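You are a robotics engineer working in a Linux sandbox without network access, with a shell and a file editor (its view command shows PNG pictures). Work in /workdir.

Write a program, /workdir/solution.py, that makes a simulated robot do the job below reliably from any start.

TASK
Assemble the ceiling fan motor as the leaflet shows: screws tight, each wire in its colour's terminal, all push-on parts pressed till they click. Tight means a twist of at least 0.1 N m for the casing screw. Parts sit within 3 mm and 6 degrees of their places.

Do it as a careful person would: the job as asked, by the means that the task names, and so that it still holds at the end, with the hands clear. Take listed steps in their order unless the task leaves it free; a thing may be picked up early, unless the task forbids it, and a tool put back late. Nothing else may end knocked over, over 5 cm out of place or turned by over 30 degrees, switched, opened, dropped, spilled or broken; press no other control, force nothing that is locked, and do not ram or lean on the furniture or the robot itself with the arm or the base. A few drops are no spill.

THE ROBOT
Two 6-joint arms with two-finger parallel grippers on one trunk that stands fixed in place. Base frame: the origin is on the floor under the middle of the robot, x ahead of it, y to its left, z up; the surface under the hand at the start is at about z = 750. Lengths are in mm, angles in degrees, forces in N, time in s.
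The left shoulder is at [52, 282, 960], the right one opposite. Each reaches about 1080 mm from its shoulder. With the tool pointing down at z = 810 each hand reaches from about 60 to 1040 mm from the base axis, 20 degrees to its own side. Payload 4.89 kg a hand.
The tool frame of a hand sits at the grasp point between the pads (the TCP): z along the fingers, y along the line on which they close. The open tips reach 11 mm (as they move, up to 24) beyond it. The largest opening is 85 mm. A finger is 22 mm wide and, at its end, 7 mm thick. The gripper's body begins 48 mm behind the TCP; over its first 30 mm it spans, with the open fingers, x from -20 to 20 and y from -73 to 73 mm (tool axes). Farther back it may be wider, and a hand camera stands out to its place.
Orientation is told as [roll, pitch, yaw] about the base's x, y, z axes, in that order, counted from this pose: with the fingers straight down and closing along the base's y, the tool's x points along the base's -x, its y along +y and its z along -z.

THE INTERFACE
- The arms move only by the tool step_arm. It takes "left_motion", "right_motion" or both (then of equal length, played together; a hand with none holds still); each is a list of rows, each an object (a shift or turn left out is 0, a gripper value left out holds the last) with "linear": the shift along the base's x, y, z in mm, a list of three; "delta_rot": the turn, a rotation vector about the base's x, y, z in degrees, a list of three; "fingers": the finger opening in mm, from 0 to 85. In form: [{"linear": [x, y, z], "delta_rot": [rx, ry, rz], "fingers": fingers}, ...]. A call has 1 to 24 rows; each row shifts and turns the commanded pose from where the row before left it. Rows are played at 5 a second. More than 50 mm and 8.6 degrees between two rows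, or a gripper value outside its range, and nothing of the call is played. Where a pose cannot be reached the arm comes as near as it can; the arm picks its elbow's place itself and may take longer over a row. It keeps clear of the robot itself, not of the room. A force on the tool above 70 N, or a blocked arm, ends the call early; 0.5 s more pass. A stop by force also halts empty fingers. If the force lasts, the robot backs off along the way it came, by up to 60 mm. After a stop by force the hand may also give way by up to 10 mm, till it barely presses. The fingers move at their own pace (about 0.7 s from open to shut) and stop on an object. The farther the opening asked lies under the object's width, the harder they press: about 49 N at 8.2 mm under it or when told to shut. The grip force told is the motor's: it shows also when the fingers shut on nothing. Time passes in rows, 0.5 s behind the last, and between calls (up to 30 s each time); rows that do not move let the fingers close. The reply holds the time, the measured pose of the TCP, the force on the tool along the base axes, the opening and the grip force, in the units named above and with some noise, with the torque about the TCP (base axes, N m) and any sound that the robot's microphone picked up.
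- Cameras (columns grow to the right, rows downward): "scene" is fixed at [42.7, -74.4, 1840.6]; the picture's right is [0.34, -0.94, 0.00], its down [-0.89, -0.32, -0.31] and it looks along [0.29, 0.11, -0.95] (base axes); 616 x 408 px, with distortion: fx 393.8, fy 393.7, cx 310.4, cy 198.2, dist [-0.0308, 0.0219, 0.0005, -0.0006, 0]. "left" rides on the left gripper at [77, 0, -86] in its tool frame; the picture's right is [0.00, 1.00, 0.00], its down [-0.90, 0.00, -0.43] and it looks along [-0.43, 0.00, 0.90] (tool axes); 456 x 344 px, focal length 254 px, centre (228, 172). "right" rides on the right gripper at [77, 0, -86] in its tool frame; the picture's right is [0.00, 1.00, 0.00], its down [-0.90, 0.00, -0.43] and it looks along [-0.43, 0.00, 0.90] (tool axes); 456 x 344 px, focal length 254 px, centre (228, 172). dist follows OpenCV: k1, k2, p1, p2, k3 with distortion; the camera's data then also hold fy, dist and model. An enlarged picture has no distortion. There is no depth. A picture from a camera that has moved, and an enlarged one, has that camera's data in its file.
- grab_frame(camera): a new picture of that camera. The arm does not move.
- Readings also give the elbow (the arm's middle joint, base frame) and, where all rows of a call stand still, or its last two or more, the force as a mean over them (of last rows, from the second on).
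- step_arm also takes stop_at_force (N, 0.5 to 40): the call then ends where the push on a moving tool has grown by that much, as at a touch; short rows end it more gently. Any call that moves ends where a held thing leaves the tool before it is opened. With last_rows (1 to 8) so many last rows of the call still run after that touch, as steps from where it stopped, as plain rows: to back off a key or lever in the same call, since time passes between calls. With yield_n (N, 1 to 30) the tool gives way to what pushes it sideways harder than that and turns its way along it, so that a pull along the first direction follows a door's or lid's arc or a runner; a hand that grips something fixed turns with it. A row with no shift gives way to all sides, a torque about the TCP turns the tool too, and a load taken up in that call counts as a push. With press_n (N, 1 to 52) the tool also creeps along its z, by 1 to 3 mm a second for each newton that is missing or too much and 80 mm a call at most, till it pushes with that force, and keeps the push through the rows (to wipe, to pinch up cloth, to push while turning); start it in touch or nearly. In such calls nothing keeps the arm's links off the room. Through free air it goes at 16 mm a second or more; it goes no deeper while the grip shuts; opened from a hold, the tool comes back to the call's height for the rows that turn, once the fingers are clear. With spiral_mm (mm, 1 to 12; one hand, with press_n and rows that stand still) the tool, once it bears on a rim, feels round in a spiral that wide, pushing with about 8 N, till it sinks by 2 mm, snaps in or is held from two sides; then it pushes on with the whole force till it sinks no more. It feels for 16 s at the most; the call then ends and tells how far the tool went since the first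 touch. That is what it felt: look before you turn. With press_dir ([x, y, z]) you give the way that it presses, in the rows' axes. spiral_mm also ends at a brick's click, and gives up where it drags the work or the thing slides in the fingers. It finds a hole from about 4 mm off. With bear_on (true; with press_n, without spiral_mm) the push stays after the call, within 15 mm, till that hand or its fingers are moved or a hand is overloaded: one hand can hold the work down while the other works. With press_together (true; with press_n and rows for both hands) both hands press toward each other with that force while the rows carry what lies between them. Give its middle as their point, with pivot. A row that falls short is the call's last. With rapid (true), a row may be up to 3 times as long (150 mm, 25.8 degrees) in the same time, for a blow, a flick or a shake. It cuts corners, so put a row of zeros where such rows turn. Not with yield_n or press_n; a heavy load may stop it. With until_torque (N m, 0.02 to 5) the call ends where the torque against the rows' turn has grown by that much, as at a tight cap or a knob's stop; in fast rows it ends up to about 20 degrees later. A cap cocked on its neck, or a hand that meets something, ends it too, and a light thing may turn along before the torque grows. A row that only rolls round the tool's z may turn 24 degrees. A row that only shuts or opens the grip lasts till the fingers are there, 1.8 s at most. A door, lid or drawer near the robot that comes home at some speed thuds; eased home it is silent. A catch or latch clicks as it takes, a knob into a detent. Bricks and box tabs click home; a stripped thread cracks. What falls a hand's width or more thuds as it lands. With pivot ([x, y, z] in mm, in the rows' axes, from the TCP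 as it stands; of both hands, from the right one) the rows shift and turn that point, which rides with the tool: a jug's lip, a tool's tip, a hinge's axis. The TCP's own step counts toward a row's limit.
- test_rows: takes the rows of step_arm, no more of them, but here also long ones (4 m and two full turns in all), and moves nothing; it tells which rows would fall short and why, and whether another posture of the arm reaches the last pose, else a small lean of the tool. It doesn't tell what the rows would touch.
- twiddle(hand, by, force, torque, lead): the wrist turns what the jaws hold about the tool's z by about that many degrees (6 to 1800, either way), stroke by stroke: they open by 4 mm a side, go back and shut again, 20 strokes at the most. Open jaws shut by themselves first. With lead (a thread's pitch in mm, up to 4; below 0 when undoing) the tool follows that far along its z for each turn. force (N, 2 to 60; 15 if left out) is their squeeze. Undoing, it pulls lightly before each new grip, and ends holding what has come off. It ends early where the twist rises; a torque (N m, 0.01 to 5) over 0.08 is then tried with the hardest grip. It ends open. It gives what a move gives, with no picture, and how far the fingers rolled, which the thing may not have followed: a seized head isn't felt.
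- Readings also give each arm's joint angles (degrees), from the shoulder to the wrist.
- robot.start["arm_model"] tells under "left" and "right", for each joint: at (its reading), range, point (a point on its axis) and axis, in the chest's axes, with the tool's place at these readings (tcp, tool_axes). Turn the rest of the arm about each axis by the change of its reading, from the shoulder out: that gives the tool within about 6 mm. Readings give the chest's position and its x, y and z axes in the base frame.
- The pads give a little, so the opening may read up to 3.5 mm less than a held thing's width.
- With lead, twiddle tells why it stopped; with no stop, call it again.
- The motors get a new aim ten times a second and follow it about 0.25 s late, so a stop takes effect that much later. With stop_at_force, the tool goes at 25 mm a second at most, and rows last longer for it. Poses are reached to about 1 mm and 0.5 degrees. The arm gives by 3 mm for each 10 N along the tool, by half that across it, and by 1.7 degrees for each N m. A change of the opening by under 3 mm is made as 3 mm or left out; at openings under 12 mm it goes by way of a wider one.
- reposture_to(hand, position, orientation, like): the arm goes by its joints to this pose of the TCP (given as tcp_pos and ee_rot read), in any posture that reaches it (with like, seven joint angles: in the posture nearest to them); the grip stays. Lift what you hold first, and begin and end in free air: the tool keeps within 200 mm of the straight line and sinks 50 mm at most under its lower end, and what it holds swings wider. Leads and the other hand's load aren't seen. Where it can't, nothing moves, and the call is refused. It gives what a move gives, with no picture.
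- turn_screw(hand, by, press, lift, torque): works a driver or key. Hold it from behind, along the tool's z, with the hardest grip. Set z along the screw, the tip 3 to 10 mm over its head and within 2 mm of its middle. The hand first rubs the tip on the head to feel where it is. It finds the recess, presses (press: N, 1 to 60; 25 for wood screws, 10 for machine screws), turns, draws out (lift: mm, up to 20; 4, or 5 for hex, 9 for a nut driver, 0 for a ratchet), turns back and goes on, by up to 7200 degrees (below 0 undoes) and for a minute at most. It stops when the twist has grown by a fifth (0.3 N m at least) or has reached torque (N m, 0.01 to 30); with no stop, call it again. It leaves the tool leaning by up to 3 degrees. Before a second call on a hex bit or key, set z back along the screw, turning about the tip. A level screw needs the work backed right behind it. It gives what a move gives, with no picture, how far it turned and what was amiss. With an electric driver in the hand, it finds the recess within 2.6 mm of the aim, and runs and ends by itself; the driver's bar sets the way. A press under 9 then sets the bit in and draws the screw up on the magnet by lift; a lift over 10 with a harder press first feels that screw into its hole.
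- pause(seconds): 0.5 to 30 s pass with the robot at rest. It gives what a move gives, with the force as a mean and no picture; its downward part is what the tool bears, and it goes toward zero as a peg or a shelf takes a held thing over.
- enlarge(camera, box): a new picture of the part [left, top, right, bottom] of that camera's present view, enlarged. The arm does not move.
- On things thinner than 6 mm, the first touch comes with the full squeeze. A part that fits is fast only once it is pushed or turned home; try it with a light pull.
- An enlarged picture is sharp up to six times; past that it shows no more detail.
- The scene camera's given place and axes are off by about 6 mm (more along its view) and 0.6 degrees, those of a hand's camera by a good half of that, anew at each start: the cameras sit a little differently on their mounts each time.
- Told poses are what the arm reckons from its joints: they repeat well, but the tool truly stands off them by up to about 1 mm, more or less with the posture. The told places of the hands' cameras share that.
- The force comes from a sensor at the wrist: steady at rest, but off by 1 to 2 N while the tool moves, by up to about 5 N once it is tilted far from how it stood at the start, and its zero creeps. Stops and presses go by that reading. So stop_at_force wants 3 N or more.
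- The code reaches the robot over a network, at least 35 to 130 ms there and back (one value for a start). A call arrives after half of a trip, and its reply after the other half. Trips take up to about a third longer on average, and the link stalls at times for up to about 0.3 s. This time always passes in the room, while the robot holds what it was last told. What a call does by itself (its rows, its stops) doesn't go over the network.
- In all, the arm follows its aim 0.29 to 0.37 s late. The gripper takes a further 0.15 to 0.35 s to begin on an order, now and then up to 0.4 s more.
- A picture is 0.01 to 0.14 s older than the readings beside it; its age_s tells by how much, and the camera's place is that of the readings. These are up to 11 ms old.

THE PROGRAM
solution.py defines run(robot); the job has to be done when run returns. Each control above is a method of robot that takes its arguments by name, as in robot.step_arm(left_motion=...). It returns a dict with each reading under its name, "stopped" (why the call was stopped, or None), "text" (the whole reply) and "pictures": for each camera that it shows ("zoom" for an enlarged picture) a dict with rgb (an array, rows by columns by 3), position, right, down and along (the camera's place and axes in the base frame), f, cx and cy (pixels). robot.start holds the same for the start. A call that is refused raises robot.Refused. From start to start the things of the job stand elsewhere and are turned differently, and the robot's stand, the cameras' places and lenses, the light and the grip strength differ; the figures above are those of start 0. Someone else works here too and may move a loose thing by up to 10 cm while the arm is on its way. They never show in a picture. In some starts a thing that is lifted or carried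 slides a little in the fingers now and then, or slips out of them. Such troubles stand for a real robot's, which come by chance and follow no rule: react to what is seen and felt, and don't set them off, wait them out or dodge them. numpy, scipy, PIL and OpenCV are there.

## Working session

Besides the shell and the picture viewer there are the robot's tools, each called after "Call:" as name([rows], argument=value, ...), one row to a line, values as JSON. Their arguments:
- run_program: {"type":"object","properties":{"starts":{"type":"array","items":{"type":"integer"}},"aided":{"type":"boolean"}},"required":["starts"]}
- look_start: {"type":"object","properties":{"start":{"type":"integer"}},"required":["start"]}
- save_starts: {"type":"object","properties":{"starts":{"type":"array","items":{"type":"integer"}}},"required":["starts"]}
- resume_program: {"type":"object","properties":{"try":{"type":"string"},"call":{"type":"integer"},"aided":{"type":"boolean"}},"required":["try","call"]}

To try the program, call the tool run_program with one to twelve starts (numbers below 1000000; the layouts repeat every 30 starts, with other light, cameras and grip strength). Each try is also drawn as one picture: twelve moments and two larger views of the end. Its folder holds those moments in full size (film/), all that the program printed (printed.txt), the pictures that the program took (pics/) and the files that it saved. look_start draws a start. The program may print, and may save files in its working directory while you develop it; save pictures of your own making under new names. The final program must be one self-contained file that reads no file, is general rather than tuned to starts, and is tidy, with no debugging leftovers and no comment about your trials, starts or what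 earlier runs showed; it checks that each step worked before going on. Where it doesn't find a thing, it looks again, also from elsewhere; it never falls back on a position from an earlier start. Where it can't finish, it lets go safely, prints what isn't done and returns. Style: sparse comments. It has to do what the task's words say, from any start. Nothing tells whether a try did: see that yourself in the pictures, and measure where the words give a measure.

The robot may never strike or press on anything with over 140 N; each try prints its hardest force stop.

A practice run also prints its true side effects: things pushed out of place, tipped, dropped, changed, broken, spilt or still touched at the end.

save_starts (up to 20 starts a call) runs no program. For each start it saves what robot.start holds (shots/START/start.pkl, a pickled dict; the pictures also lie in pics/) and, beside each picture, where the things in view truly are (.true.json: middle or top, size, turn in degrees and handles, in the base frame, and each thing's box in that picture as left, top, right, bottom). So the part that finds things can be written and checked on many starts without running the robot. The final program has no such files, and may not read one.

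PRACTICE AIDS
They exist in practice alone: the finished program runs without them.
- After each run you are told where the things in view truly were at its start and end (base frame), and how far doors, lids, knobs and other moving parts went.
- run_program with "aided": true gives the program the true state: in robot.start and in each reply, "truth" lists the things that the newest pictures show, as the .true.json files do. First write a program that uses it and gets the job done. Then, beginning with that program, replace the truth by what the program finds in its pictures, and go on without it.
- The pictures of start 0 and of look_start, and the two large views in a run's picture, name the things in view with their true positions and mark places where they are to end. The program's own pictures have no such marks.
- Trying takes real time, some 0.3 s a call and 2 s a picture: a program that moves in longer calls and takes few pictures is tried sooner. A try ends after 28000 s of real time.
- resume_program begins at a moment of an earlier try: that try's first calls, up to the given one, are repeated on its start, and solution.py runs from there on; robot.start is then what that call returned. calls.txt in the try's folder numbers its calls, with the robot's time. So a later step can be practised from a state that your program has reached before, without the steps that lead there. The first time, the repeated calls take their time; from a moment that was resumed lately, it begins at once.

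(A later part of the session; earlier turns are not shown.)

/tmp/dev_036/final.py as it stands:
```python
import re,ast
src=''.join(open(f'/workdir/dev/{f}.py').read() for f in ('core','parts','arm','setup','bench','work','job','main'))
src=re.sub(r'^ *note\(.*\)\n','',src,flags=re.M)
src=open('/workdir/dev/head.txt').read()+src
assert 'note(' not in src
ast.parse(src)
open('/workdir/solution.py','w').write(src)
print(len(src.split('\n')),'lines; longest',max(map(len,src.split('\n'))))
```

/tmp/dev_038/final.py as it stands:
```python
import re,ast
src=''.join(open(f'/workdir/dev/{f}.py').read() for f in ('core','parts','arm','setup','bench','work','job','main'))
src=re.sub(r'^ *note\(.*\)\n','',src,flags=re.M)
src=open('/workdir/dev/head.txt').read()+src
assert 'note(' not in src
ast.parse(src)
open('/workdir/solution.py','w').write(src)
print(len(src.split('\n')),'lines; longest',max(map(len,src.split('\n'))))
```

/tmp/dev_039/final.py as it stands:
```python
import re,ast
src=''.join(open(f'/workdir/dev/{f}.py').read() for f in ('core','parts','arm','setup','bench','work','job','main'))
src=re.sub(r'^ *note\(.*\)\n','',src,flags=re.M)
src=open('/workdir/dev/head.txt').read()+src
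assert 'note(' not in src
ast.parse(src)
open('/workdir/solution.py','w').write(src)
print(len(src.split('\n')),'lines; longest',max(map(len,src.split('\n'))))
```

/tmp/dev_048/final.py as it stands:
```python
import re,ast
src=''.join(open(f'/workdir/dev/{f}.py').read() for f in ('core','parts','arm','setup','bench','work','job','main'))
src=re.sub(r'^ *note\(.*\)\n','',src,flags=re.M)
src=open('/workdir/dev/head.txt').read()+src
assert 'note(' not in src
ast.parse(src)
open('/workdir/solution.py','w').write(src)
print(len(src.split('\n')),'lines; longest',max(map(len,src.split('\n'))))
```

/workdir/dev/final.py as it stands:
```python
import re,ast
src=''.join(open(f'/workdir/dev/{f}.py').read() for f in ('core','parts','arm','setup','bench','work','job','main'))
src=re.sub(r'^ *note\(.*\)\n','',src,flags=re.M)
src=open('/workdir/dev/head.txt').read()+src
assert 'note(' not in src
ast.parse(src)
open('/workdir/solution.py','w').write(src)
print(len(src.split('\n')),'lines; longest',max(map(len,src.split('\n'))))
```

```bash
cd /workdir && python3 dev/final.py && sed -n 1,400p solution.py
```

```text
2044 lines; longest 150
"""Assembles the ceiling fan motor with both arms.

The hand cameras find each part by its edges. A part that lies is stood up by passing it from hand to hand; then it is
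guided into its place by touch and checked by its click, its height or a second look.
"""

import re
from dataclasses import dataclass, replace
from typing import Callable

import cv2
import numpy as np
from scipy.optimize import least_squares
from scipy.spatial.transform import Rotation

UP = np.array([0.0, 0.0, 1.0])
DOWNWARD = np.diag([-1.0, 1.0, -1.0])

# Bounds on the logarithms of red over green, blue over green, and brightness against the picture's.
COLOURS = {
    "red": ((0.35, 9), (-0.35, 9), (-9, 9)),
    "blue": ((-9, 0), (0.24, 9), (-9, 9)),
    "brass": ((-0.2, 0.4), (-9, -0.12), (-9, 9)),
    "copper": ((0.3, 9), (-9, -0.25), (-9, 9)),
    "grey": ((-0.15, 0.13), (-0.18, 0.2), (-1.0, 9)),
    "black": ((-0.25, 0.25), (-0.3, 0.25), (-9, -0.4)),
}


def vec(*values):
    return np.array(values, float)


def unit(v):
    return np.asarray(v, float) / np.linalg.norm(v)


def turn(rotvec):
    return Rotation.from_rotvec(np.radians(rotvec)).as_matrix()


def turn_y(deg):
    return turn([0, deg, 0])


def turn_z(deg):
    return turn([0, 0, deg])


def rotvec(matrix):
    return np.degrees(Rotation.from_matrix(matrix).as_rotvec())


def turn_onto(a, b):
    """The smallest rotation that takes direction a to direction b."""
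    axis = np.cross(unit(a), unit(b))
    size = np.linalg.norm(axis)
    return turn(axis / max(size, 1e-9) * np.degrees(np.arctan2(size, unit(a) @ unit(b))))


def wrap(deg, period=360.0):
    return (deg + period / 2) % period - period / 2


def bearing(v):
    return float(np.degrees(np.arctan2(v[1], v[0])))


def heading(deg):
    return vec(np.cos(np.radians(deg)), np.sin(np.radians(deg)), 0)


def flat(v):
    return float(np.hypot(v[0], v[1]))


class View:
    """A picture with its camera; mount is the camera's correction (shift, turn) in its own axes."""

    def __init__(self, picture, mount=np.zeros(6), offset=np.zeros(3)):
        self.rgb = np.asarray(picture["rgb"], np.float32)[..., :3]
        self.told = (np.array(picture["position"], float) + offset,
                     np.array([picture["right"], picture["down"], picture["along"]], float).T)
        self.f = float(picture["f"])
        self.centre = vec(picture["cx"], picture["cy"]) - 0.5
        self.size = vec(self.rgb.shape[1], self.rgb.shape[0])
        self.log = np.log(cv2.GaussianBlur(self.rgb, (0, 0), 0.8) + 12)
        self.eye = self.told[0] + self.told[1] @ mount[:3]
        self.axes = self.told[1] @ turn(mount[3:])
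        self.cache = {}

    def rebase(self, frame):
        self.eye, self.axes = frame.local(self.eye), frame.axes.T @ self.axes
        return self

    def blurred(self, sigma):
        sigma = round(2 * sigma) / 2
        if sigma not in self.cache:
            self.cache[sigma] = cv2.GaussianBlur(self.log, (0, 0), sigma) if sigma > 0.9 else self.log
        return self.cache[sigma]

    def mask(self, colour):
        if colour not in self.cache:
            red, green, blue = np.moveaxis(self.log, 2, 0)
            tones = np.dstack([red - green, blue - green, green - np.percentile(green, 65)])
            low, high = np.array(COLOURS[colour]).T
            self.cache[colour] = np.all((tones > low) & (tones < high), axis=2).astype(np.float32)
        return self.cache[colour]

    def project(self, points):
        local = (np.asarray(points, float) - self.eye) @ self.axes
        return self.f * local[..., :2] / np.maximum(local[..., 2:], 1.0) + self.centre

    def ray(self, pixel):
        return unit(self.axes @ np.append((np.asarray(pixel) - self.centre) / self.f, 1))

    def on_level(self, pixel, z):
        ray = self.ray(pixel)
        return self.eye + ray * (z - self.eye[2]) / ray[2]

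    def scale(self, point):
        return self.f / np.linalg.norm(point - self.eye)

    def inside(self, pixels, margin=2):
        return np.all((pixels >= margin) & (pixels <= self.size - 1 - margin), axis=-1)

    def sample(self, image, pixels):
        grid = np.asarray(pixels, np.float32)
        grid = grid[None] if grid.ndim == 2 else grid
        out = cv2.remap(image, grid[..., 0], grid[..., 1], cv2.INTER_LINEAR, borderMode=cv2.BORDER_REPLICATE)
        return out[0] if np.ndim(pixels) == 2 else out


class Pose:
    def __init__(self, at, axes=np.eye(3)):
        self.at, self.axes = np.array(at, float), np.array(axes, float)

    @property
    def axis(self):
        return self.axes[:, 2]

    @property
    def tilt(self):
        return float(np.degrees(np.arccos(np.clip(self.axes[2, 2], -1, 1))))

    @property
    def yaw(self):
        return bearing((turn_onto(self.axis, UP) @ self.axes)[:, 0])

    def point(self, *local):
        return self.at + self.axes @ vec(*local)

    def local(self, point):
        return self.axes.T @ (point - self.at)

    def edges(self, edges):
        return np.hstack([edges[:, :3] @ self.axes.T + self.at, edges[:, 3:] @ self.axes.T])

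    def shifted(self, shift):
        return Pose(self.at + shift, self.axes)

    def nudged(self, change):
        return Pose(self.at + change[:3], turn(change[3:]) @ self.axes)

    def inverse(self):
        return Pose(-self.axes.T @ self.at, self.axes.T)

    def __matmul__(self, other):
        return Pose(self.point(*other.at), self.axes @ other.axes)


# A shape maps the eye's place to the edges seen from there: rows of point and tangent, in the part's axes.

def rim(radius, z=0.0, count=60, arc=(0, 360), at=(0, 0)):
    a = np.radians(arc[0] + (np.arange(count) + 0.5) * (arc[1] - arc[0]) / count)
    c, s, zero = np.cos(a), np.sin(a), np.zeros(count)
    return np.stack([at[0] + radius * c, at[1] + radius * s, z + zero, -s, c, zero], 1)


def line(a, b, count=12):
    a, b = np.asarray(a, float), np.asarray(b, float)
    t = (np.arange(count)[:, None] + 0.5) / count
    return np.hstack([a + t * (b - a), np.tile(unit(b - a), (count, 1))])


def turned(*corners, step=1.0, bands=()):
    """A solid of revolution from its (radius, z) corners, top first; bands are heights where its colour changes."""
    r, z = np.array([(0, corners[0][1]), *corners, (0, corners[-1][1])], float).T
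    dr, dz = np.diff(r), np.diff(z)
    sharp = np.abs(wrap(np.degrees(np.diff(np.arctan2(dz, dr))))) > 40
    circles = [rim(radius, height, int(np.ceil(6.3 * radius / step))) for radius, height in corners]
    strides = np.geomspace(0.4, 1.5 * (z[0] - z[-1]), 16)[:, None, None]

    def facing(points, i, eye):
        sight = eye - points
        outward = (sight[:, :2] * points[:, :2]).sum(1) / np.linalg.norm(points[:, :2], axis=1)
        return dr[i] * sight[:, 2] - dz[i] * outward > 0

    def shape(eye):
        edges = []
        for i, circle in enumerate(circles):
            above, below = facing(circle[:, :3], i, eye), facing(circle[:, :3], i + 1, eye)
            edges.append(circle[above | below if sharp[i] or z[i + 1] in bands else above ^ below])
        for i in np.flatnonzero(dz):
            cosine = (r[i] + dr[i] / dz[i] * (eye[2] - z[i])) / max(flat(eye), 1e-6)
            for side in (-1, 1) if abs(cosine) < 1 else ():
                spoke = heading(bearing(eye) + side * np.degrees(np.arccos(cosine)))
                ends = [r[k] * spoke + z[k] * UP for k in (i, i + 1)]
                edges.append(line(*ends, int(np.ceil(-dz[i] / step * flat(eye) / np.linalg.norm(eye)))))
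        edges = np.vstack(edges)
        sight = eye - edges[:, :3]
        along = edges[:, :3] + strides * sight / np.linalg.norm(sight, axis=1, keepdims=True)
        buried = np.linalg.norm(along[..., :2], axis=2) < np.interp(-along[..., 2], -z, r, 0, 0) - 0.15
        return edges[~buried.any(0)]

    return shape


def frame(low, high, z):
    corners = [(low[0], low[1], z), (high[0], low[1], z), (high[0], high[1], z), (low[0], high[1], z)]
    return np.vstack([line(a, b, int(flat(np.subtract(b, a)))) for a, b in zip(corners, corners[1:] + corners[:1])])


def fixed(*pieces):
    edges = np.vstack(pieces)
    return lambda eye: edges


def rims(*circles):
    return fixed(*[rim(radius, z) for radius, z in circles])


def joined(*shapes):
    return lambda eye: np.vstack([shape(eye) for shape in shapes])


def thrice(*pieces):
    return fixed(*[Pose(np.zeros(3), turn_z(angle)).edges(np.vstack(pieces)) for angle in (0, 120, 240)])


def trace(view, edges):
    pixels = view.project(edges[:, :3])
    along = view.project(edges[:, :3] + 0.05 * edges[:, 3:]) - pixels
    along /= np.linalg.norm(along, axis=1, keepdims=True) + 1e-12
    return pixels, np.stack([along[:, 1], -along[:, 0]], 1)


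def nearest_edges(view, edges, reach):
    """For each model point, the picture's edge within reach (pixels) across it, and how clear it is."""
    pixels, normals = trace(view, edges)
    offsets = np.arange(-np.ceil(reach) - 1.5, np.ceil(reach) + 1.6, 0.5)
    strip = view.sample(view.log, pixels[:, None] + offsets[None, :, None] * normals[:, None])
    slope = np.linalg.norm(strip[:, 2:] - strip[:, :-2], axis=2)
    offsets = offsets[1:-1]
    peak = (slope[:, 1:-1] >= slope[:, :-2]) & (slope[:, 1:-1] >= slope[:, 2:])
    merit = peak * np.sqrt(slope[:, 1:-1]) * np.exp(-(offsets[1:-1] / reach) ** 2)
    rows, best = np.arange(len(pixels)), merit.argmax(1) + 1
    before, at, after = slope[rows, best - 1], slope[rows, best], slope[rows, best + 1]
    shift = np.clip(0.25 * (after - before) / np.maximum(2 * at - before - after, 1e-6), -0.5, 0.5)
    weight = at ** 2 / (at ** 2 + 0.03 ** 2) * (merit.max(1) > 0) * view.inside(pixels)
    return pixels + (offsets[best] + shift)[:, None] * normals, normals, weight


def fit_pose(shape, guess, views, spread, reaches, start=np.zeros(6)):
    """Moves the shape onto the views' edges; spread is the trust in the guess (mm, degrees, base axes).
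    Returns the pose and, for the worst view, the share of the shape's edges that were met."""
    change, spread = np.array(start), np.asarray(spread, float)
    for reach in reaches:
        pose = guess.nudged(change)
        seen = []
        for view in views:
            edges, scale = shape(pose.local(view.eye)), view.scale(pose.at)
            window = max(2.0, reach * scale)
            seen.append((view, edges, scale, window, *nearest_edges(view, pose.edges(edges), window)))

        def misses(trial):
            moved = guess.nudged(trial)
            return [((view.project(edges[:, :3] @ moved.axes.T + moved.at) - at) * normal).sum(1) / (0.3 * window)
                    for view, edges, _, window, at, normal, _ in seen]

        clarity = np.concatenate([entry[-1] for entry in seen])
        for _ in range(4):
            miss = np.concatenate(misses(change))
            slopes = np.stack([(np.concatenate(misses(change + 0.01 * e)) - miss) / 0.01 for e in np.eye(6)], 1)
            weighted = slopes.T * (0.25 * clarity / (1 + miss ** 2))
            change -= np.linalg.solve(weighted @ slopes + np.diag(spread ** -2), weighted @ miss + change / spread ** 2)
    shares = [np.mean(weight * (np.abs(miss) * 0.3 * window < max(0.9, 0.3 * scale)))
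              for miss, (_, _, scale, window, _, _, weight) in zip(misses(change), seen)]
    return guess.nudged(change), float(min(shares))


def edge_field(log, faint=0.04, pool=0.0):
    """The edges' doubled direction as two pictures, about 1 long where an edge is clear."""
    gx, gy = [cv2.Sobel(log, cv2.CV_32F, dx, 1 - dx, scale=0.125) for dx in (1, 0)]
    xx, yy, xy = [cv2.GaussianBlur(w.sum(2), (0, 0), pool) if pool else w.sum(2) for w in (gx * gx, gy * gy, gx * gy)]
    return [wave / (xx + yy + np.float32(faint ** 2)) for wave in (xx - yy, 2 * xy)]


def rate_changes(shape, guess, view, changes, blur):
    """For each change of the pose, how well the shape then runs with the view's edges, and its pixels."""
    edges = guess.edges(shape(guess.local(view.eye)))
    edges = edges[np.linspace(0, len(edges) - 1, 120).astype(int)]
    angle = 2 * np.arctan2(*trace(view, edges)[1].T[::-1])
    turns = Rotation.from_rotvec(changes[:, 3:], degrees=True).as_matrix()
    pixels = view.project((edges[:, :3] - guess.at) @ turns.transpose(0, 2, 1) + guess.at + changes[:, None, :3])
    cosine, sine = [view.sample(wave, pixels) for wave in edge_field(view.blurred(blur * view.scale(guess.at)))]
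    return (cosine * np.cos(angle) + sine * np.sin(angle)).mean(1), pixels


def home_in(shape, pose, views, grain):
    """Brings a rough pose near the views' edges by ever finer scatters of changes."""
    draws = np.random.default_rng(0)
    for size, blur in ((1, 2), (0.5, 1.4), (0.25, 1), (0.12, 0.6)):
        changes = draws.standard_t(4, (3000, 6)) * size * vec(2 * grain, 2 * grain, 4, 7, 7, 3)
        pose = pose.nudged(changes[sum(rate_changes(shape, pose, view, changes, blur * grain)[0] for view in views).argmax()])
    return pose


def likely_changes(shape, guess, view, spread, blur):
    """The few changes of the pose, out of many scattered by spread, that suit the view's edges best."""
    draws = np.random.default_rng(0).standard_t(4, (12000, 6))
    changes = draws * spread
    score, pixels = rate_changes(shape, guess, view, changes, blur)
    best = []
    for i in np.argsort(0.01 * np.log1p(draws ** 2).sum(1) - score)[:600]:
        if all(np.abs(pixels[i] - pixels[k]).mean() > 0.6 * blur * view.scale(guess.at) for k in best):
            best.append(i)
    return changes[best[:12]]


class Sheet:
    """A view redrawn on the xy plane of a pose, half (mm) to each side, for matching a part by edge direction."""

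    def __init__(self, view, part, plane, half, grain):
        self.view, self.part, self.plane, self.grain = view, part, plane, grain
        self.middle = int(np.ceil((half + 1.2 * part.extent) / grain))
        pixels, scale = self.grid(1), view.scale(plane.at)
        valid = view.inside(pixels, 3)
        self.field = [wave * valid for wave in edge_field(view.sample(view.blurred(0.5 * grain * scale), pixels))]
        self.coloured = view.sample(view.mask(part.colour), pixels) * valid if part.colour else None
        self.distance = grain * np.hypot(*(np.indices(valid.shape) - self.middle))
        self.ripples = None
        if part.texture and scale > 4:
            detail = view.sample(view.log - view.blurred(0.3 * scale), self.grid(3))
            self.ripples = [wave[::3, ::3] * valid for wave in edge_field(detail, 0.008, 1.5 / grain)]

    def grid(self, fine):
        x, y = np.meshgrid(*[np.arange(-self.middle * fine, self.middle * fine + 1) * self.grain / fine] * 2)
        return self.view.project(self.plane.at + np.dstack([x, y]) @ self.plane.axes[:, :2].T)

    def spot(self, row, column):
        return self.plane.point((column - self.middle) * self.grain, (row - self.middle) * self.grain, 0)

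    def cast(self, points):
        eye, local = self.plane.local(self.view.eye), (points - self.plane.at) @ self.plane.axes
        return (eye[:2] + (local[:, :2] - eye[:2]) * eye[2] / (eye[2] - local[:, 2:])) / self.grain

    @staticmethod
    def gather(image, cells, weights):
        size = int(np.abs(cells).max()) + 2
        stencil = np.zeros((2 * size + 1, 2 * size + 1), np.float32)
        low, part = np.floor(cells).astype(int) + size, cells - np.floor(cells)
        for dx, dy in ((0, 0), (0, 1), (1, 0), (1, 1)):
            share = np.abs(1 - dx - part[:, 0]) * np.abs(1 - dy - part[:, 1]) / len(cells)
            np.add.at(stencil, (low[:, 1] + dy, low[:, 0] + dx), share * weights)
        return cv2.filter2D(image, -1, stencil, borderType=cv2.BORDER_CONSTANT)

    def agreement(self, field, edges):
        cells = self.cast(edges[:, :3])
        along = self.cast(edges[:, :3] + 0.05 * edges[:, 3:]) - cells
        angle = 2 * np.arctan2(along[:, 1], along[:, 0])
        return -self.gather(field[0], cells, np.cos(angle)) - self.gather(field[1], cells, np.sin(angle))

    def match(self, pose):
        """For each cell, how well the part fits when the pose is shifted from the plane's origin to that cell."""
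        eye = pose.local(self.view.eye)
        score = self.agreement(self.field, pose.edges(self.part.shape(eye)))
        if self.ripples:
            share = 0.4 * np.clip(2 * flat(eye) / np.linalg.norm(eye) - 0.8, 0, 1)
            score += share * self.agreement(self.ripples, pose.edges(self.part.texture(eye)))
        if self.coloured is not None:
            cover = self.gather(self.coloured, self.cast(pose.edges(self.part.flesh)[:, :3]), 1.0)
            score *= np.clip(0.2 + 1.3 * cover, 0, 1)
        return score

    def best(self, pose, radius, bonus=0.0):
        score = np.where(self.distance <= radius, self.match(pose) + bonus, -1)
        return Pose(self.spot(*np.unravel_index(score.argmax(), score.shape)), pose.axes), float(score.max())


def search(part, guess, view, radius, grain, depths=(0.0,), turns=(0.0,), normal=UP):
    """The best match of the part within radius of the guess, trying shifts along the line of sight and turns."""
    sight = unit(guess.at - view.eye)
    hits = []
    for depth in depths:
        plane = Pose(guess.at + depth * sight, turn_onto(UP, normal))
        sheet = Sheet(view, part, plane, radius, grain)
        hits += [sheet.best(Pose(plane.at, turn(angle * normal) @ guess.axes), radius) for angle in turns]
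    return max(hits, key=lambda hit: hit[1])
```

```bash
cd /workdir && sed -n 400,905p solution.py
```

```text
@dataclass(eq=False)
class Part:
    """A thing's looks and measures in its own axes: z up as it is fitted, from -foot to top."""

    name: str
    shape: Callable
    radius: float
    top: float = 0.0
    foot: float = 0.0
    colour: str = None
    flesh: np.ndarray = None  # points that show the colour
    texture: Callable = None  # a shape of edges whose direction alone is sure
    period: float = 0.0  # the turn after which it looks the same; 0 if it is round
    rests: tuple = ()  # the ways it may lie: tilt, and height of its origin
    width: float = 0.0  # between the pads
    depth: float = 0.0  # of the finger tips below its top
    aside: float = 0.0  # of its axis from the pads' middle, along the tool's x
    waist: tuple = ()  # where along it the pads go when it lies, and its width there
    squeeze: float = 99.0  # how far under its width the fingers are sent
    sure: float = 0.56  # the likeness from which on it counts as found
    weight: float = 0.0

    @property
    def extent(self):
        return max(self.radius, self.top, self.foot)

    @property
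    def grain(self):
        return 0.3 + self.extent / 110

    def reaches(self, *sizes):
        return np.array(sizes) * (0.6 + self.extent / 70)

    def turns(self, tilt, grain):
        lever = self.radius if self.period else max(self.top, self.foot, self.radius) * np.sin(np.radians(tilt))
        period = self.period if self.period and not tilt else 360
        return np.linspace(0, period, max(1, int(np.radians(period) * lever / (2.6 * grain))), endpoint=False)


TABLE_DROP, TABLE_FRONT = 12.0, -235.0
BOLT_CIRCLE = 87.0
CUP_AT = vec(0, 34, 0)
TERMINAL_AT = {"red": vec(-16, -30, 0), "blue": vec(0, -30, 0), "black": vec(16, -30, 0)}
SLOTS = thrice(rim(3.7, 0, 12, (0, 180), (BOLT_CIRCLE, 2.5)), rim(3.7, 0, 12, (180, 360), (BOLT_CIRCLE, -2.5)))
SHAFT = turned((6.35, 97.8), (7.95, 95.8), (7.95, 3.3), (12.25, 3.3), (12.25, 0), step=2)


def thread(eye):
    return np.vstack([rim(2.85, z, 3, (bearing(eye) - 45, bearing(eye) + 45)) for z in range(-9, 4)])


def round_shaft(part):
    """The part without the edges that the shaft hides."""
    def shape(eye):
        edges, toward = part.shape(eye), heading(bearing(eye))
        return edges[(edges[:, :3] @ toward > 0) | (np.abs(edges[:, :3] @ np.cross(UP, toward)) > 9)]

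    return replace(part, shape=shape)


SHAFT_TOP = Part("shaft", turned((6.35, 0), (7.95, -2), (7.95, -14), step=0.7), 8, foot=14)
SCREW_HOLE = Part("screw hole", rims((2.65, 0)), 2.7)
SCREW_HEAD = Part("screw head", turned((4.45, 0), (5.5, -1.5), (5.5, -4.2), step=0.4), 5.5, foot=4.2)
BIT = Part("bit", turned((3, 15.5), (3, 4), (0.7, 0), step=0.5), 3, top=15.5, colour="black", flesh=line([0, 0, 3], [0, 0, 13]))
SEAT = Part("bearing seat", rims((19.0, 0), (17.1, 0)), 19)
CASING_RIM = Part(
    "casing rim", joined(rims((95.65, 19)), thrice(rim(7, 19, 20, at=(BOLT_CIRCLE, 0)), rim(2.65, 19, 12, at=(BOLT_CIRCLE, 0)))),
    96, top=19, foot=11, period=120)
LOWER_CASING = replace(CASING_RIM, name="lower casing", shape=joined(CASING_RIM.shape, SEAT.shape, rims((75.2, 3), (64.6, -1))))
RED_BEARING = Part("red bearing", rims((15.55, 0), (13.47, 0), (8.68, 0), (6.6, 0), (5.9, -0.75)), 16, foot=10,
                   colour="red", flesh=rim(11, 0, 12), width=32, depth=5)
BLUE_BEARING = Part("blue bearing", rims((17.05, 0), (15, 0), (11.07, 0), (9, 0), (8.3, -0.8)), 17.5, foot=11,
                    colour="blue", flesh=rim(13, 0, 12), width=35, depth=5)
ROTOR = Part("rotor", rims((72.15, 0), (64.6, 0), (74.35, -4), (62.4, -3.5)), 74.4, foot=20.5,
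             colour="grey", flesh=rim(68.5, 0, 24), width=12.4, depth=16, sure=0.68, weight=5.4)
STATOR = Part("stator", joined(rims((61.1, 0), (55.9, 1), (44.2, 1), (6.35, 97.8)), SHAFT), 61, top=97.8, foot=23.2,
              colour="copper", flesh=rim(50, 1, 40), rests=((10.5, 21),), width=16, depth=45, sure=0.44, weight=11.7)
SPACER = Part("spacer", joined(turned((11.4, 8.5), (11.4, -8.5)), lambda eye: rim(9.03, np.sign(eye[2]) * 8.5)), 11.4,
              top=8.5, foot=8.5, colour="brass", flesh=rim(10.2, 7, 12), rests=((90, 11.4),), width=22.8, depth=5,
              waist=(-10.5, 22.8))
UPPER_CASING = Part(
    "upper casing", joined(rims((101.25, 0), (56.9, 25.9), (21.82, 38.5), (18.13, 39.15), (9.04, 32.3)), SLOTS),
    101.3, top=39.2, foot=4.3, colour="black", flesh=rim(45, 28, 24), period=120, width=43.5, depth=8, weight=4.3)
SCREW = Part("screw", turned((4.45, 9.6), (5.5, 8.2), (5.5, 5.4), (2.9, 5.4), (2.9, -9.2), (2.2, -10.4), step=0.6),
             5.5, top=9.6, foot=10.4, colour="grey", flesh=line([0, 0, -8], [0, 0, 9], 8), texture=thread,
             rests=((80, 0), (55, 4), (30, 4), (180, 6)), width=11, depth=4.8, aside=-4, waist=(-9.5, 5.7), sure=0.58)
COLLAR = Part("stop collar", rims((13, -0.6), (8.95, 0), (8.27, -1.2)), 13, foot=10,
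              colour="grey", flesh=rim(11, 0, 12), width=25.5, depth=8)
HOLDER = Part(
    "terminal holder", fixed(rim(11.8, 0, 40), rim(8.07, 0, 30), *[rim(r, -0.2, 50, at=CUP_AT) for r in (16.6, 15.1)],
                             *[rim(r, -0.45, int(4 * r), at=at) for at in TERMINAL_AT.values() for r in (6.7, 3.23)],
                             frame((-24, -37), (24, -23), -1.15)),
    51, foot=18, colour="blue", flesh=rim(4.5, 0, 8, at=TERMINAL_AT["blue"]), period=360, width=23.5, depth=13)
CAPACITOR = Part("capacitor", turned((13.55, 23), (13.55, -21.1), (11.45, -23), step=1.5), 13.6, top=23, foot=23,
                 colour="grey", flesh=line([0, 0, -20], [0, 0, 20], 8), rests=((90, 13.5),), width=27, depth=17,
                 waist=(-9, 27), sure=0.5)
WIRES = {
    colour: Part(f"{colour} wire", turned((1.4, 38.7), (1.4, 0), (2.83, 0), (3.6, -0.6), (3.6, -18), step=0.8), 3.6,
                 top=38.7, foot=28, colour=colour, flesh=np.vstack([rim(2.3, z, 4) for z in (-11, -6, -1)]), rests=((90, 3.6),),
                 width=7.3, depth=49, waist=(-24, 7.3))
    for colour in TERMINAL_AT}
CAP = Part("rubber cap", turned((10, 0), (11.95, -2.2), (12, -17)), 12, foot=17,
           colour="black", flesh=rim(10, -3, 12), rests=((90, 12),), width=24, depth=7, waist=(-21, 24), squeeze=3.5)
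DRIVER = Part(
    "screwdriver", turned((6, 102), (12.2, 98.5), (15.6, 92), (15.8, 89), (15.8, 44), (14, 34), (12.2, 24.5), (12.6, 10),
                          (12.1, 3), (7, 0), (3, 0), (3, -86.5), (3, -98), (0.7, -102), step=2, bands=(89, 24.5, -86.5)),
    16, top=102, foot=102, colour="red", flesh=line([0, 0, 4], [0, 0, 20], 6), rests=((85.5, 11),), width=31.5,
    depth=48, waist=(16, 24.8), sure=0.44)

# The most distinctive first: each one found rules out its place for the rest.
PARTS = [BLUE_BEARING, RED_BEARING, HOLDER, UPPER_CASING, STATOR, DRIVER, ROTOR, COLLAR, CAPACITOR, CAP, SPACER,
         *WIRES.values(), SCREW]


def postures(part):
    return ((0, part.foot), *part.rests)


def outline(part, pose):
    """Upright cylinders that hold the part: top middle and radius."""
    if part is STATOR:
        return [(pose.point(0, 0, 8), 63), (pose.point(0, 0, 50), 10), (pose.point(0, 0, part.top), 10)]
    if part is UPPER_CASING:
        return [(pose.at, 102), (pose.point(0, 0, 27), 79), (pose.point(0, 0, part.top), 22)]
    if part is HOLDER:
        return [(pose.at, 13), (pose.point(*CUP_AT), 17), *[(pose.point(*at), 10) for at in TERMINAL_AT.values()]]
    if pose.tilt < 20:
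        return [(pose.point(0, 0, part.top), part.radius)]
    heights = np.linspace(-part.foot, part.top, int((part.top + part.foot) / max(part.radius, 6)) + 2)
    sizes = np.where((heights < -5) & (part is DRIVER), 5, part.radius)
    inward = np.clip(heights, 0.5 * sizes - part.foot, part.top - 0.5 * sizes)
    return [(pose.point(0, 0, z) + size * UP, size) for z, size in zip(inward, sizes)]


def open_ground(view, board, cylinders):
    """Where the view shows the table or the board rather than one of the cylinders."""
    def paint(points, value):
        cv2.fillConvexPoly(mask, cv2.convexHull(np.clip(view.project(points), -5e3, 5e3).astype(np.int32)), value)

    mask = np.zeros(view.rgb.shape[:2], np.float32)
    below = board.local(view.eye)
    paint([board.point(np.clip(below[0] + x, TABLE_FRONT + 4, 260), np.clip(below[1] + y, -580, 580), -TABLE_DROP)
           for x in (-300, 300) for y in (-400, 400)], 1.0)
    for top, radius in cylinders:
        if flat(top - view.eye) < 500:
            paint(np.vstack([rim(radius + 2, z, 16, at=top)[:, :3] for z in (board.at[2], top[2])]), 0.0)
    return mask


def spot(part, views, board, cylinders):
    """Places in far views that look like the part, the likeliest first."""
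    grain = max(0.9, part.extent / 30)
    knots = []
    for view in views:
        scale = view.f / (view.eye[2] - board.at[2])
        window = (int(2 * min(part.extent, 3 * part.radius) * scale) + 1,) * 2
        ground = open_ground(view, board, cylinders)
        a, b = [wave * ground for wave in edge_field(view.blurred(0.5 * grain * scale))]
        roundness = cv2.blur(np.hypot(a, b), window) - np.hypot(cv2.blur(a, window), cv2.blur(b, window))
        interest = roundness * np.minimum(cv2.blur(view.mask(part.colour) * ground, window), 0.15) * ground
        for _ in range(12):
            _, value, _, pixel = cv2.minMaxLoc(interest)
            cv2.circle(interest, pixel, int(0.7 * window[0]), 0.0, -1)
            knots.append((value, view, pixel))
    found = []
    for value, view, pixel in sorted(knots, key=lambda knot: -knot[0])[:36 if part.colour == "grey" else 12]:
        for tilt, height in postures(part) if value > 0 else ():
            guess = Pose(view.on_level(pixel, board.at[2] + height), turn_y(tilt))
            found.append(search(part, guess, view, 0.8 * part.extent + 3, grain, turns=part.turns(tilt, grain)))
    places = []
    for pose, score in sorted(found, key=lambda entry: -entry[1]):
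        if score > 0.2 and board.local(pose.at)[0] > TABLE_FRONT + 2 and all(flat(pose.at - other.at) > 0.7 * part.extent + 8 for other, _ in places):
            places.append((pose, score))
    return places


def crossing(part, guess, views, radius):
    """Where the lines of sight to the part meet, and how well it matched in the worst view."""
    normal, moment, scores = np.zeros((3, 3)), np.zeros(3), []
    for view in views:
        seen, score = search(part, guess, view, radius, part.grain, normal=unit(view.eye - guess.at) if part is BIT else UP)
        sight = unit(seen.at - view.eye)
        across = np.eye(3) - np.outer(sight, sight)
        normal, moment, scores = normal + across, moment + across @ view.eye, scores + [score]
    return np.linalg.solve(normal + 1e-3 * np.eye(3), moment + 1e-3 * guess.at), min(scores)


def pin_down(part, guess, views, radius=5.0, play=2.0):
    """The part's pose from two views and a guess that is good to radius (mm) and play (degrees); and the fit's quality."""
    spin = play if part.period or guess.tilt > 5 else 0.01
    start = Pose(crossing(part, guess, views, radius)[0], guess.axes)
    return fit_pose(part.shape, start, views, (2, 2, 3, play, play, spin), part.reaches(2.0, 1.2, 0.7, 0.5))


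def weakest_side(part, pose, view):
    """How well the picture's edges run with the part's, in the direction where they do so least."""
    pixels, normals = trace(view, pose.edges(part.shape(pose.local(view.eye))))
    angle = 2 * np.arctan2(normals[:, 1], normals[:, 0])
    cosine, sine = [view.sample(wave, pixels) for wave in edge_field(view.blurred(0.5 * part.grain * view.scale(pose.at)))]
    weights = np.maximum(np.cos(angle - np.radians(np.arange(0, 360, 45))[:, None]), 0)
    weights = weights[weights.mean(1) > 0.1]
    return (weights @ (cosine * np.cos(angle) + sine * np.sin(angle)) / weights.sum(1)).min()


def likeness(part, pose, views, share):
    """A fit's merit: its edges' direction and place, and the colour in the view with the least glare."""
    if part.extent < 1.8 * part.radius:
        direction = np.mean([weakest_side(part, pose, view) for view in views])
    else:
        direction = np.mean([search(replace(part, colour=None), pose, view, 0, part.grain)[1] for view in views])
    cover = max(view.sample(view.mask(part.colour), view.project(pose.edges(part.flesh)[:, :3])).mean()
                for view in views) if part.colour else 1
    return float((direction + share) / 2 * min(1, 0.2 + 1.6 * cover))


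def identify(part, views, near, level, radius, slopes=()):
    """The part's pose in two close views, and how well it matches. It may lie any way on about that level,
    or be tipped by one of the slopes (rotations)."""
    grain = 0.35 + part.extent / 70
    sight = unit(near - views[0].eye)
    level_guesses, tipped_guesses = [], []
    for tilt, height in postures(part):
        plane = Pose(near + sight * (level + height - near[2]) / sight[2])
        sheets = [Sheet(view, part, plane, radius + 6, grain) for view in views]
        for slope in (None, *slopes) if not tilt else (None,):
            for angle in np.arange(0, 120, 1.5) if part.period == 120 else part.turns(tilt, grain):
                axes = turn_z(angle) @ turn_y(tilt)
                pose = Pose(plane.at, axes if slope is None else slope @ axes)
                hits = [sheet.best(pose, radius + 6 * i) for i, sheet in enumerate(sheets)]
                (level_guesses if slope is None else tipped_guesses).append((hits[0][1] + hits[1][1], hits[0][0]))
    fits = []
    for guesses in (level_guesses, tipped_guesses):
        for _, pose in sorted(guesses, key=lambda guess: -guess[0])[:6]:
            for reach in (12, 2):
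                pose, share = pin_down(part, pose, views, reach, 8 if pose.tilt > 5 else 2)
            fits.append((pose, likeness(part, pose, views, share) - 0.03 * (guesses is tipped_guesses)))
    return max(fits, key=lambda fit: fit[1])


def leanings(part):
    """The rotations by which a fallen round part may lean on something."""
    steepest = 125 if part.rests else np.degrees(np.arctan2(45, part.radius))
    ways = 24 + min(part.extent, 40) * 1.6
    return [turn(tilt * heading(way)) for tilt in np.arange(12, steepest, 12)
            for way in np.linspace(0, 360, int(ways * np.sin(np.radians(tilt))) + 3, endpoint=False)]


def identify_fallen(part, views, near, level, radius):
    """Like identify, for a part that may lean on other things or lie on top of them."""
    grain = 0.35 + part.extent / 70
    sight = unit(near - views[0].eye)
    slack = np.ones((2 * int(3.5 / grain) + 1,) * 2, np.uint8)
    attitudes = [turn_z(angle) for angle in part.turns(0, grain)] + ([] if part.period else leanings(part))
    guesses, fits = [], []
    for height in min(part.foot, part.radius) + np.arange(0, 66, 13):
        plane = Pose(near + sight * (level + height - near[2]) / sight[2])
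        first, second = [Sheet(view, part, plane, radius + 6, grain) for view in views]
        for pose in [Pose(plane.at, axes) for axes in attitudes]:
            guesses.append(first.best(pose, radius, cv2.dilate(second.match(pose), slack)))
    for pose, _ in sorted(guesses, key=lambda guess: -guess[1])[:12]:
        pose, share = pin_down(part, home_in(part.shape, pose, views, grain), views, 1, 8)
        fits.append((pose, likeness(part, pose, views, share) - 0.04))
    return max(fits, key=lambda fit: fit[1])


ARM_BASE = vec(60, 420, 0)
CAMERA_AT = vec(77, 0, -86)
CAMERA_LEAN = 25.55
CAMERA_AXES = np.array([[0, 1, 0], turn_y(-CAMERA_LEAN) @ [-1, 0, 0], turn_y(-CAMERA_LEAN) @ [0, 0, 1]]).T


class Trouble(Exception):
    """A step did not work out and may be tried again."""


class Miss(Trouble):
    """A trouble that leaves the held thing well in the hand."""


class Stuck(Exception):
    """The job cannot go on."""


def tool(yaw=0.0, lean=0.0):
    """Tool axes; with lean > 0 the fingers point forward (along yaw) and the camera's side is low."""
    return turn_z(yaw) @ turn_y(-lean) @ DOWNWARD


def swing_and_yaw(axes):
    swing = turn_onto(-UP, axes[:, 2])
    return rotvec(swing), bearing(-(swing.T @ axes)[:, 0])


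def between(a, b, t):
    """A tool pose on the way from a to b; the wrist unwinds rather than taking the short way round."""
    (swing0, yaw0), (swing1, yaw1) = swing_and_yaw(a.axes), swing_and_yaw(b.axes)
    return Pose(a.at + t * (b.at - a.at), turn(swing0 + t * (swing1 - swing0)) @ tool(yaw0 + t * (yaw1 - yaw0)))


def stages(a, b, pace):
    """Tool poses after a up to b, at most pace (mm) and one row's turn apart."""
    marks = [between(a, b, t).axes for t in np.linspace(0, 1, 5)]
    angle = 4 * max(np.linalg.norm(rotvec(q @ p.T)) for p, q in zip(marks, marks[1:]))
    count = int(np.ceil(max(np.linalg.norm(b.at - a.at) / pace, angle / 8.0) - 1e-3))
    return [between(a, b, (i + 1) / count) for i in range(count)]


def rows_through(poses, fingers=None):
    rows = [{} if a is b else {"linear": (b.at - a.at).tolist(), "delta_rot": rotvec(b.axes @ a.axes.T).tolist()}
            for a, b in zip(poses, poses[1:])]
    if fingers is not None:
        rows[0]["fingers"] = float(fingers)
    return rows


def tip_reach(opening):
    """How far the finger tips reach beyond the TCP."""
    return float(np.interp(opening, [0, 10, 22, 32, 42, 60, 72, 85], [24.1, 24.4, 24.1, 23.4, 22.4, 19.1, 15.8, 11]))


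class Link:
    """The robot and its latest reply."""

    def __init__(self, robot):
        self.robot, self.reply = robot, robot.start
        self.clicks = 0

    def call(self, name, **arguments):
        self.reply = getattr(self.robot, name)(**arguments)
        self.clicks += bool(re.search("heard:.*(snap|click)", self.reply["text"]))
        return self.reply


class Arm:
    def __init__(self, link, side):
        self.link, self.side = link, side
        self.sign = 1 if side == "left" else -1
        self.base = ARM_BASE * [1, self.sign, 1]
        self.mount, self.offset = np.zeros(6), np.zeros(3)
        self.load, self.held_width = None, 0.0

    def reading(self, name):
        return self.link.reply[f"{self.side}_{name}"]

    @property
    def pose(self):
        turned = Rotation.from_euler("xyz", self.reading("ee_rot"), degrees=True).as_matrix()
        return Pose(self.reading("tcp_pos") + self.offset, turned @ DOWNWARD)

    @property
    def yaw(self):
        return swing_and_yaw(self.pose.axes)[1]

    @property
    def opening(self):
        return float(self.reading("opening"))

    @property
    def wrist(self):
        return float(self.reading("joint angles")[-1])

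    @property
    def twist(self):
        return float(self.reading("ft_torque")[2])

    @property
    def bearing_down(self):
        return float(self.reading("force")[2])

    @property
    def gripping(self):
        return self.reading("gripper_force") > 2 and self.opening > max(1.0, 0.4 * self.held_width)

    @property
    def carried(self):
        return self.pose @ self.load.pose

    @property
    def holds_by_top(self):
        return self.load.pose.axis[2] < -0.7

    def cramped_at(self, point):
        """Whether the point lies close before the other arm's shoulder."""
        return point[0] < 330 and point[1] * self.sign < -100

    def play(self, rows, **options):
        return self.link.call("step_arm", **{f"{self.side}_motion": rows}, **options)

    def move(self, *goals, pace=45.0, fingers=None, rest=0, **options):
        """Moves through the goals; tells whether no call was stopped."""
        poses = [self.pose]
        for goal in goals:
            poses += stages(poses[-1], goal, pace)
        rows = rows_through(poses + poses[-1:] * max(rest, len(poses) == 1), fingers)
        return not any(self.play(rows[i:i + 24], **options)["stopped"] for i in range(0, len(rows), 24))

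    def shift(self, by, **options):
        return self.move(self.pose.shifted(by), **options)

    def settle(self, goal):
        for _ in range(2):
            if np.linalg.norm(self.pose.at - goal.at) > 0.45 or np.linalg.norm(rotvec(goal.axes @ self.pose.axes.T)) > 0.3:
                self.move(goal, pace=15, rest=1)

    def reaches(self, goals, fingers=None):
        poses = [self.pose]
        for goal in goals:
            poses += [between(poses[-1], goal, 0.5), goal]
        return "short" not in self.link.robot.test_rows(**{f"{self.side}_motion": rows_through(poses, fingers)})["text"]

    def roll(self, degrees, about=(0, 0, 0), pace=23.0, **options):
        """Turns the tool round its own z, through the point about (tool axes), counter-clockwise seen from above."""
        count = max(1, int(np.ceil(abs(degrees) / pace)))
        rows = [{"delta_rot": (-degrees / count * self.pose.axis).tolist()} for _ in range(count)]
        if np.any(about):
            options["pivot"] = (self.pose.axes @ vec(*about[:2], 0)).tolist()
        return self.play(rows + [{}] * 2, **options)

    def grip(self, opening):
        self.play([{"fingers": float(opening)}])

    def touch(self, goal, force=5.0, pace=2.0):
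        """Moves toward the goal until something is felt; tells whether it was."""
        return not self.move(goal, pace=pace, stop_at_force=force)

    def ease_off(self, gap):
        """Draws the tool back from a touch by about that much; so short a move may need a second go."""
        start = self.pose
        for extra in (0, 0.3, 0.6):
            left = gap + (self.pose.at - start.at) @ start.axis
            if left > 0.55:
                self.shift(-(left + extra) * start.axis)

    def press(self, force, rows=4, **options):
        return self.play([{}] * rows, press_n=force, **options)

    def picture(self):
        return View(self.link.robot.grab_frame(camera=self.side)["pictures"][self.side], self.mount, self.offset)

    def enlarged(self, middle, half_height):
        half = vec(456 / 344, 1) * np.clip(half_height, 24, 171)
        middle = np.clip(middle, half, vec(456, 344) - half)
        box = [float(v) for v in (*(middle - half), *(middle + half))]
        return View(self.link.robot.enlarge(camera=self.side, box=box)["pictures"]["zoom"], self.mount, self.offset)

    def close_up(self, point, height):
        """An enlarged picture that covers height (mm) around the point."""
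        local = turn(self.mount[3:]).T @ (CAMERA_AXES.T @ (self.pose.local(point) - CAMERA_AT) - self.mount[:3])
        distance = np.linalg.norm(local)
        return self.enlarged(vec(228, 172) + 253.5 * local[:2] / local[2], 127 * height * distance ** 0.5 / local[2] ** 1.5)


def viewpoint(point, distance, yaw=0.0, lean=0.0, slant=CAMERA_LEAN):
    """The tool pose that shows the point from that distance, slant degrees off the tool's axis."""
    axes = tool(yaw, lean)
    return Pose(point - axes @ (CAMERA_AT + distance * turn_y(-slant) @ UP), axes)


def find_casing(arm):
    """Roughly where the bearing seat of the lower casing is."""
    for x, y in ((470, 50), (470, 250), (470, -150), (620, 50), (340, 50)):
        arm.move(viewpoint(vec(x, y, 773), 430, lean=-15, slant=15), fingers=85, rest=1)
        seat, score = search(LOWER_CASING, Pose([x, y, 773]), arm.picture(), 260, 2.0, depths=(-30, -15, 0, 15, 30))
        if score > 0.35:
            return seat.at
    raise Stuck("the lower casing is not to be seen")


def calibrate(arm, seat):
    """Finds the camera's true mount from views of the bearing seat; returns the seat as this arm reckons it."""
    sightings = []

    def sight():
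        view = arm.close_up(seat, 70)
        found, _ = search(SEAT, Pose(seat), view, 16, 0.35, depths=np.arange(-12, 13, 3.0))
        found, share = fit_pose(SEAT.shape, found, [view], (3, 3, 6, 0.3, 0.3, 0.3), (0.7, 0.5, 0.4))
        if share > 0.6:
            sightings.append((view.told, (found.at - view.eye) @ view.axes))

    def residuals(x):
        out = [x[3:6] / 3.5, x[6:] / 0.35]
        for (eye, axes), seen in sightings:
            miss = turn(x[6:]).T @ (axes.T @ (x[:3] - eye) - x[3:6]) - seen
            along = miss @ unit(seen)
            out += [(miss - along * unit(seen)) / 0.15, [along / 1.5]]
        return np.concatenate(out)

    for height in (65, 80, 50):
        arm.move(Pose(seat + 200 * UP, tool()), Pose(seat + height * UP, tool()), fingers=85, rest=2)
        sight()
        for degrees in (110, -220):
            arm.roll(degrees)
            sight()
        arm.roll(110)
        for goal in (viewpoint(seat, 190, lean=28), viewpoint(seat, 300, slant=2), viewpoint(seat, 190, lean=-28, slant=5),
                     Pose(seat + [20, 80 * arm.sign, 80], tool())):
            arm.move(goal, rest=2)
            sight()
        if len(sightings) >= 6:
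            solved = least_squares(residuals, np.append(seat, np.zeros(6)), loss="soft_l1", f_scale=1.5, x_scale=1.0)
            if np.percentile(np.abs(solved.fun[6:]), 83) < 3:
                arm.mount = solved.x[3:]
                return solved.x[:3]
    raise Stuck(f"the {arm.side} camera's views of the bearing seat disagree")
```

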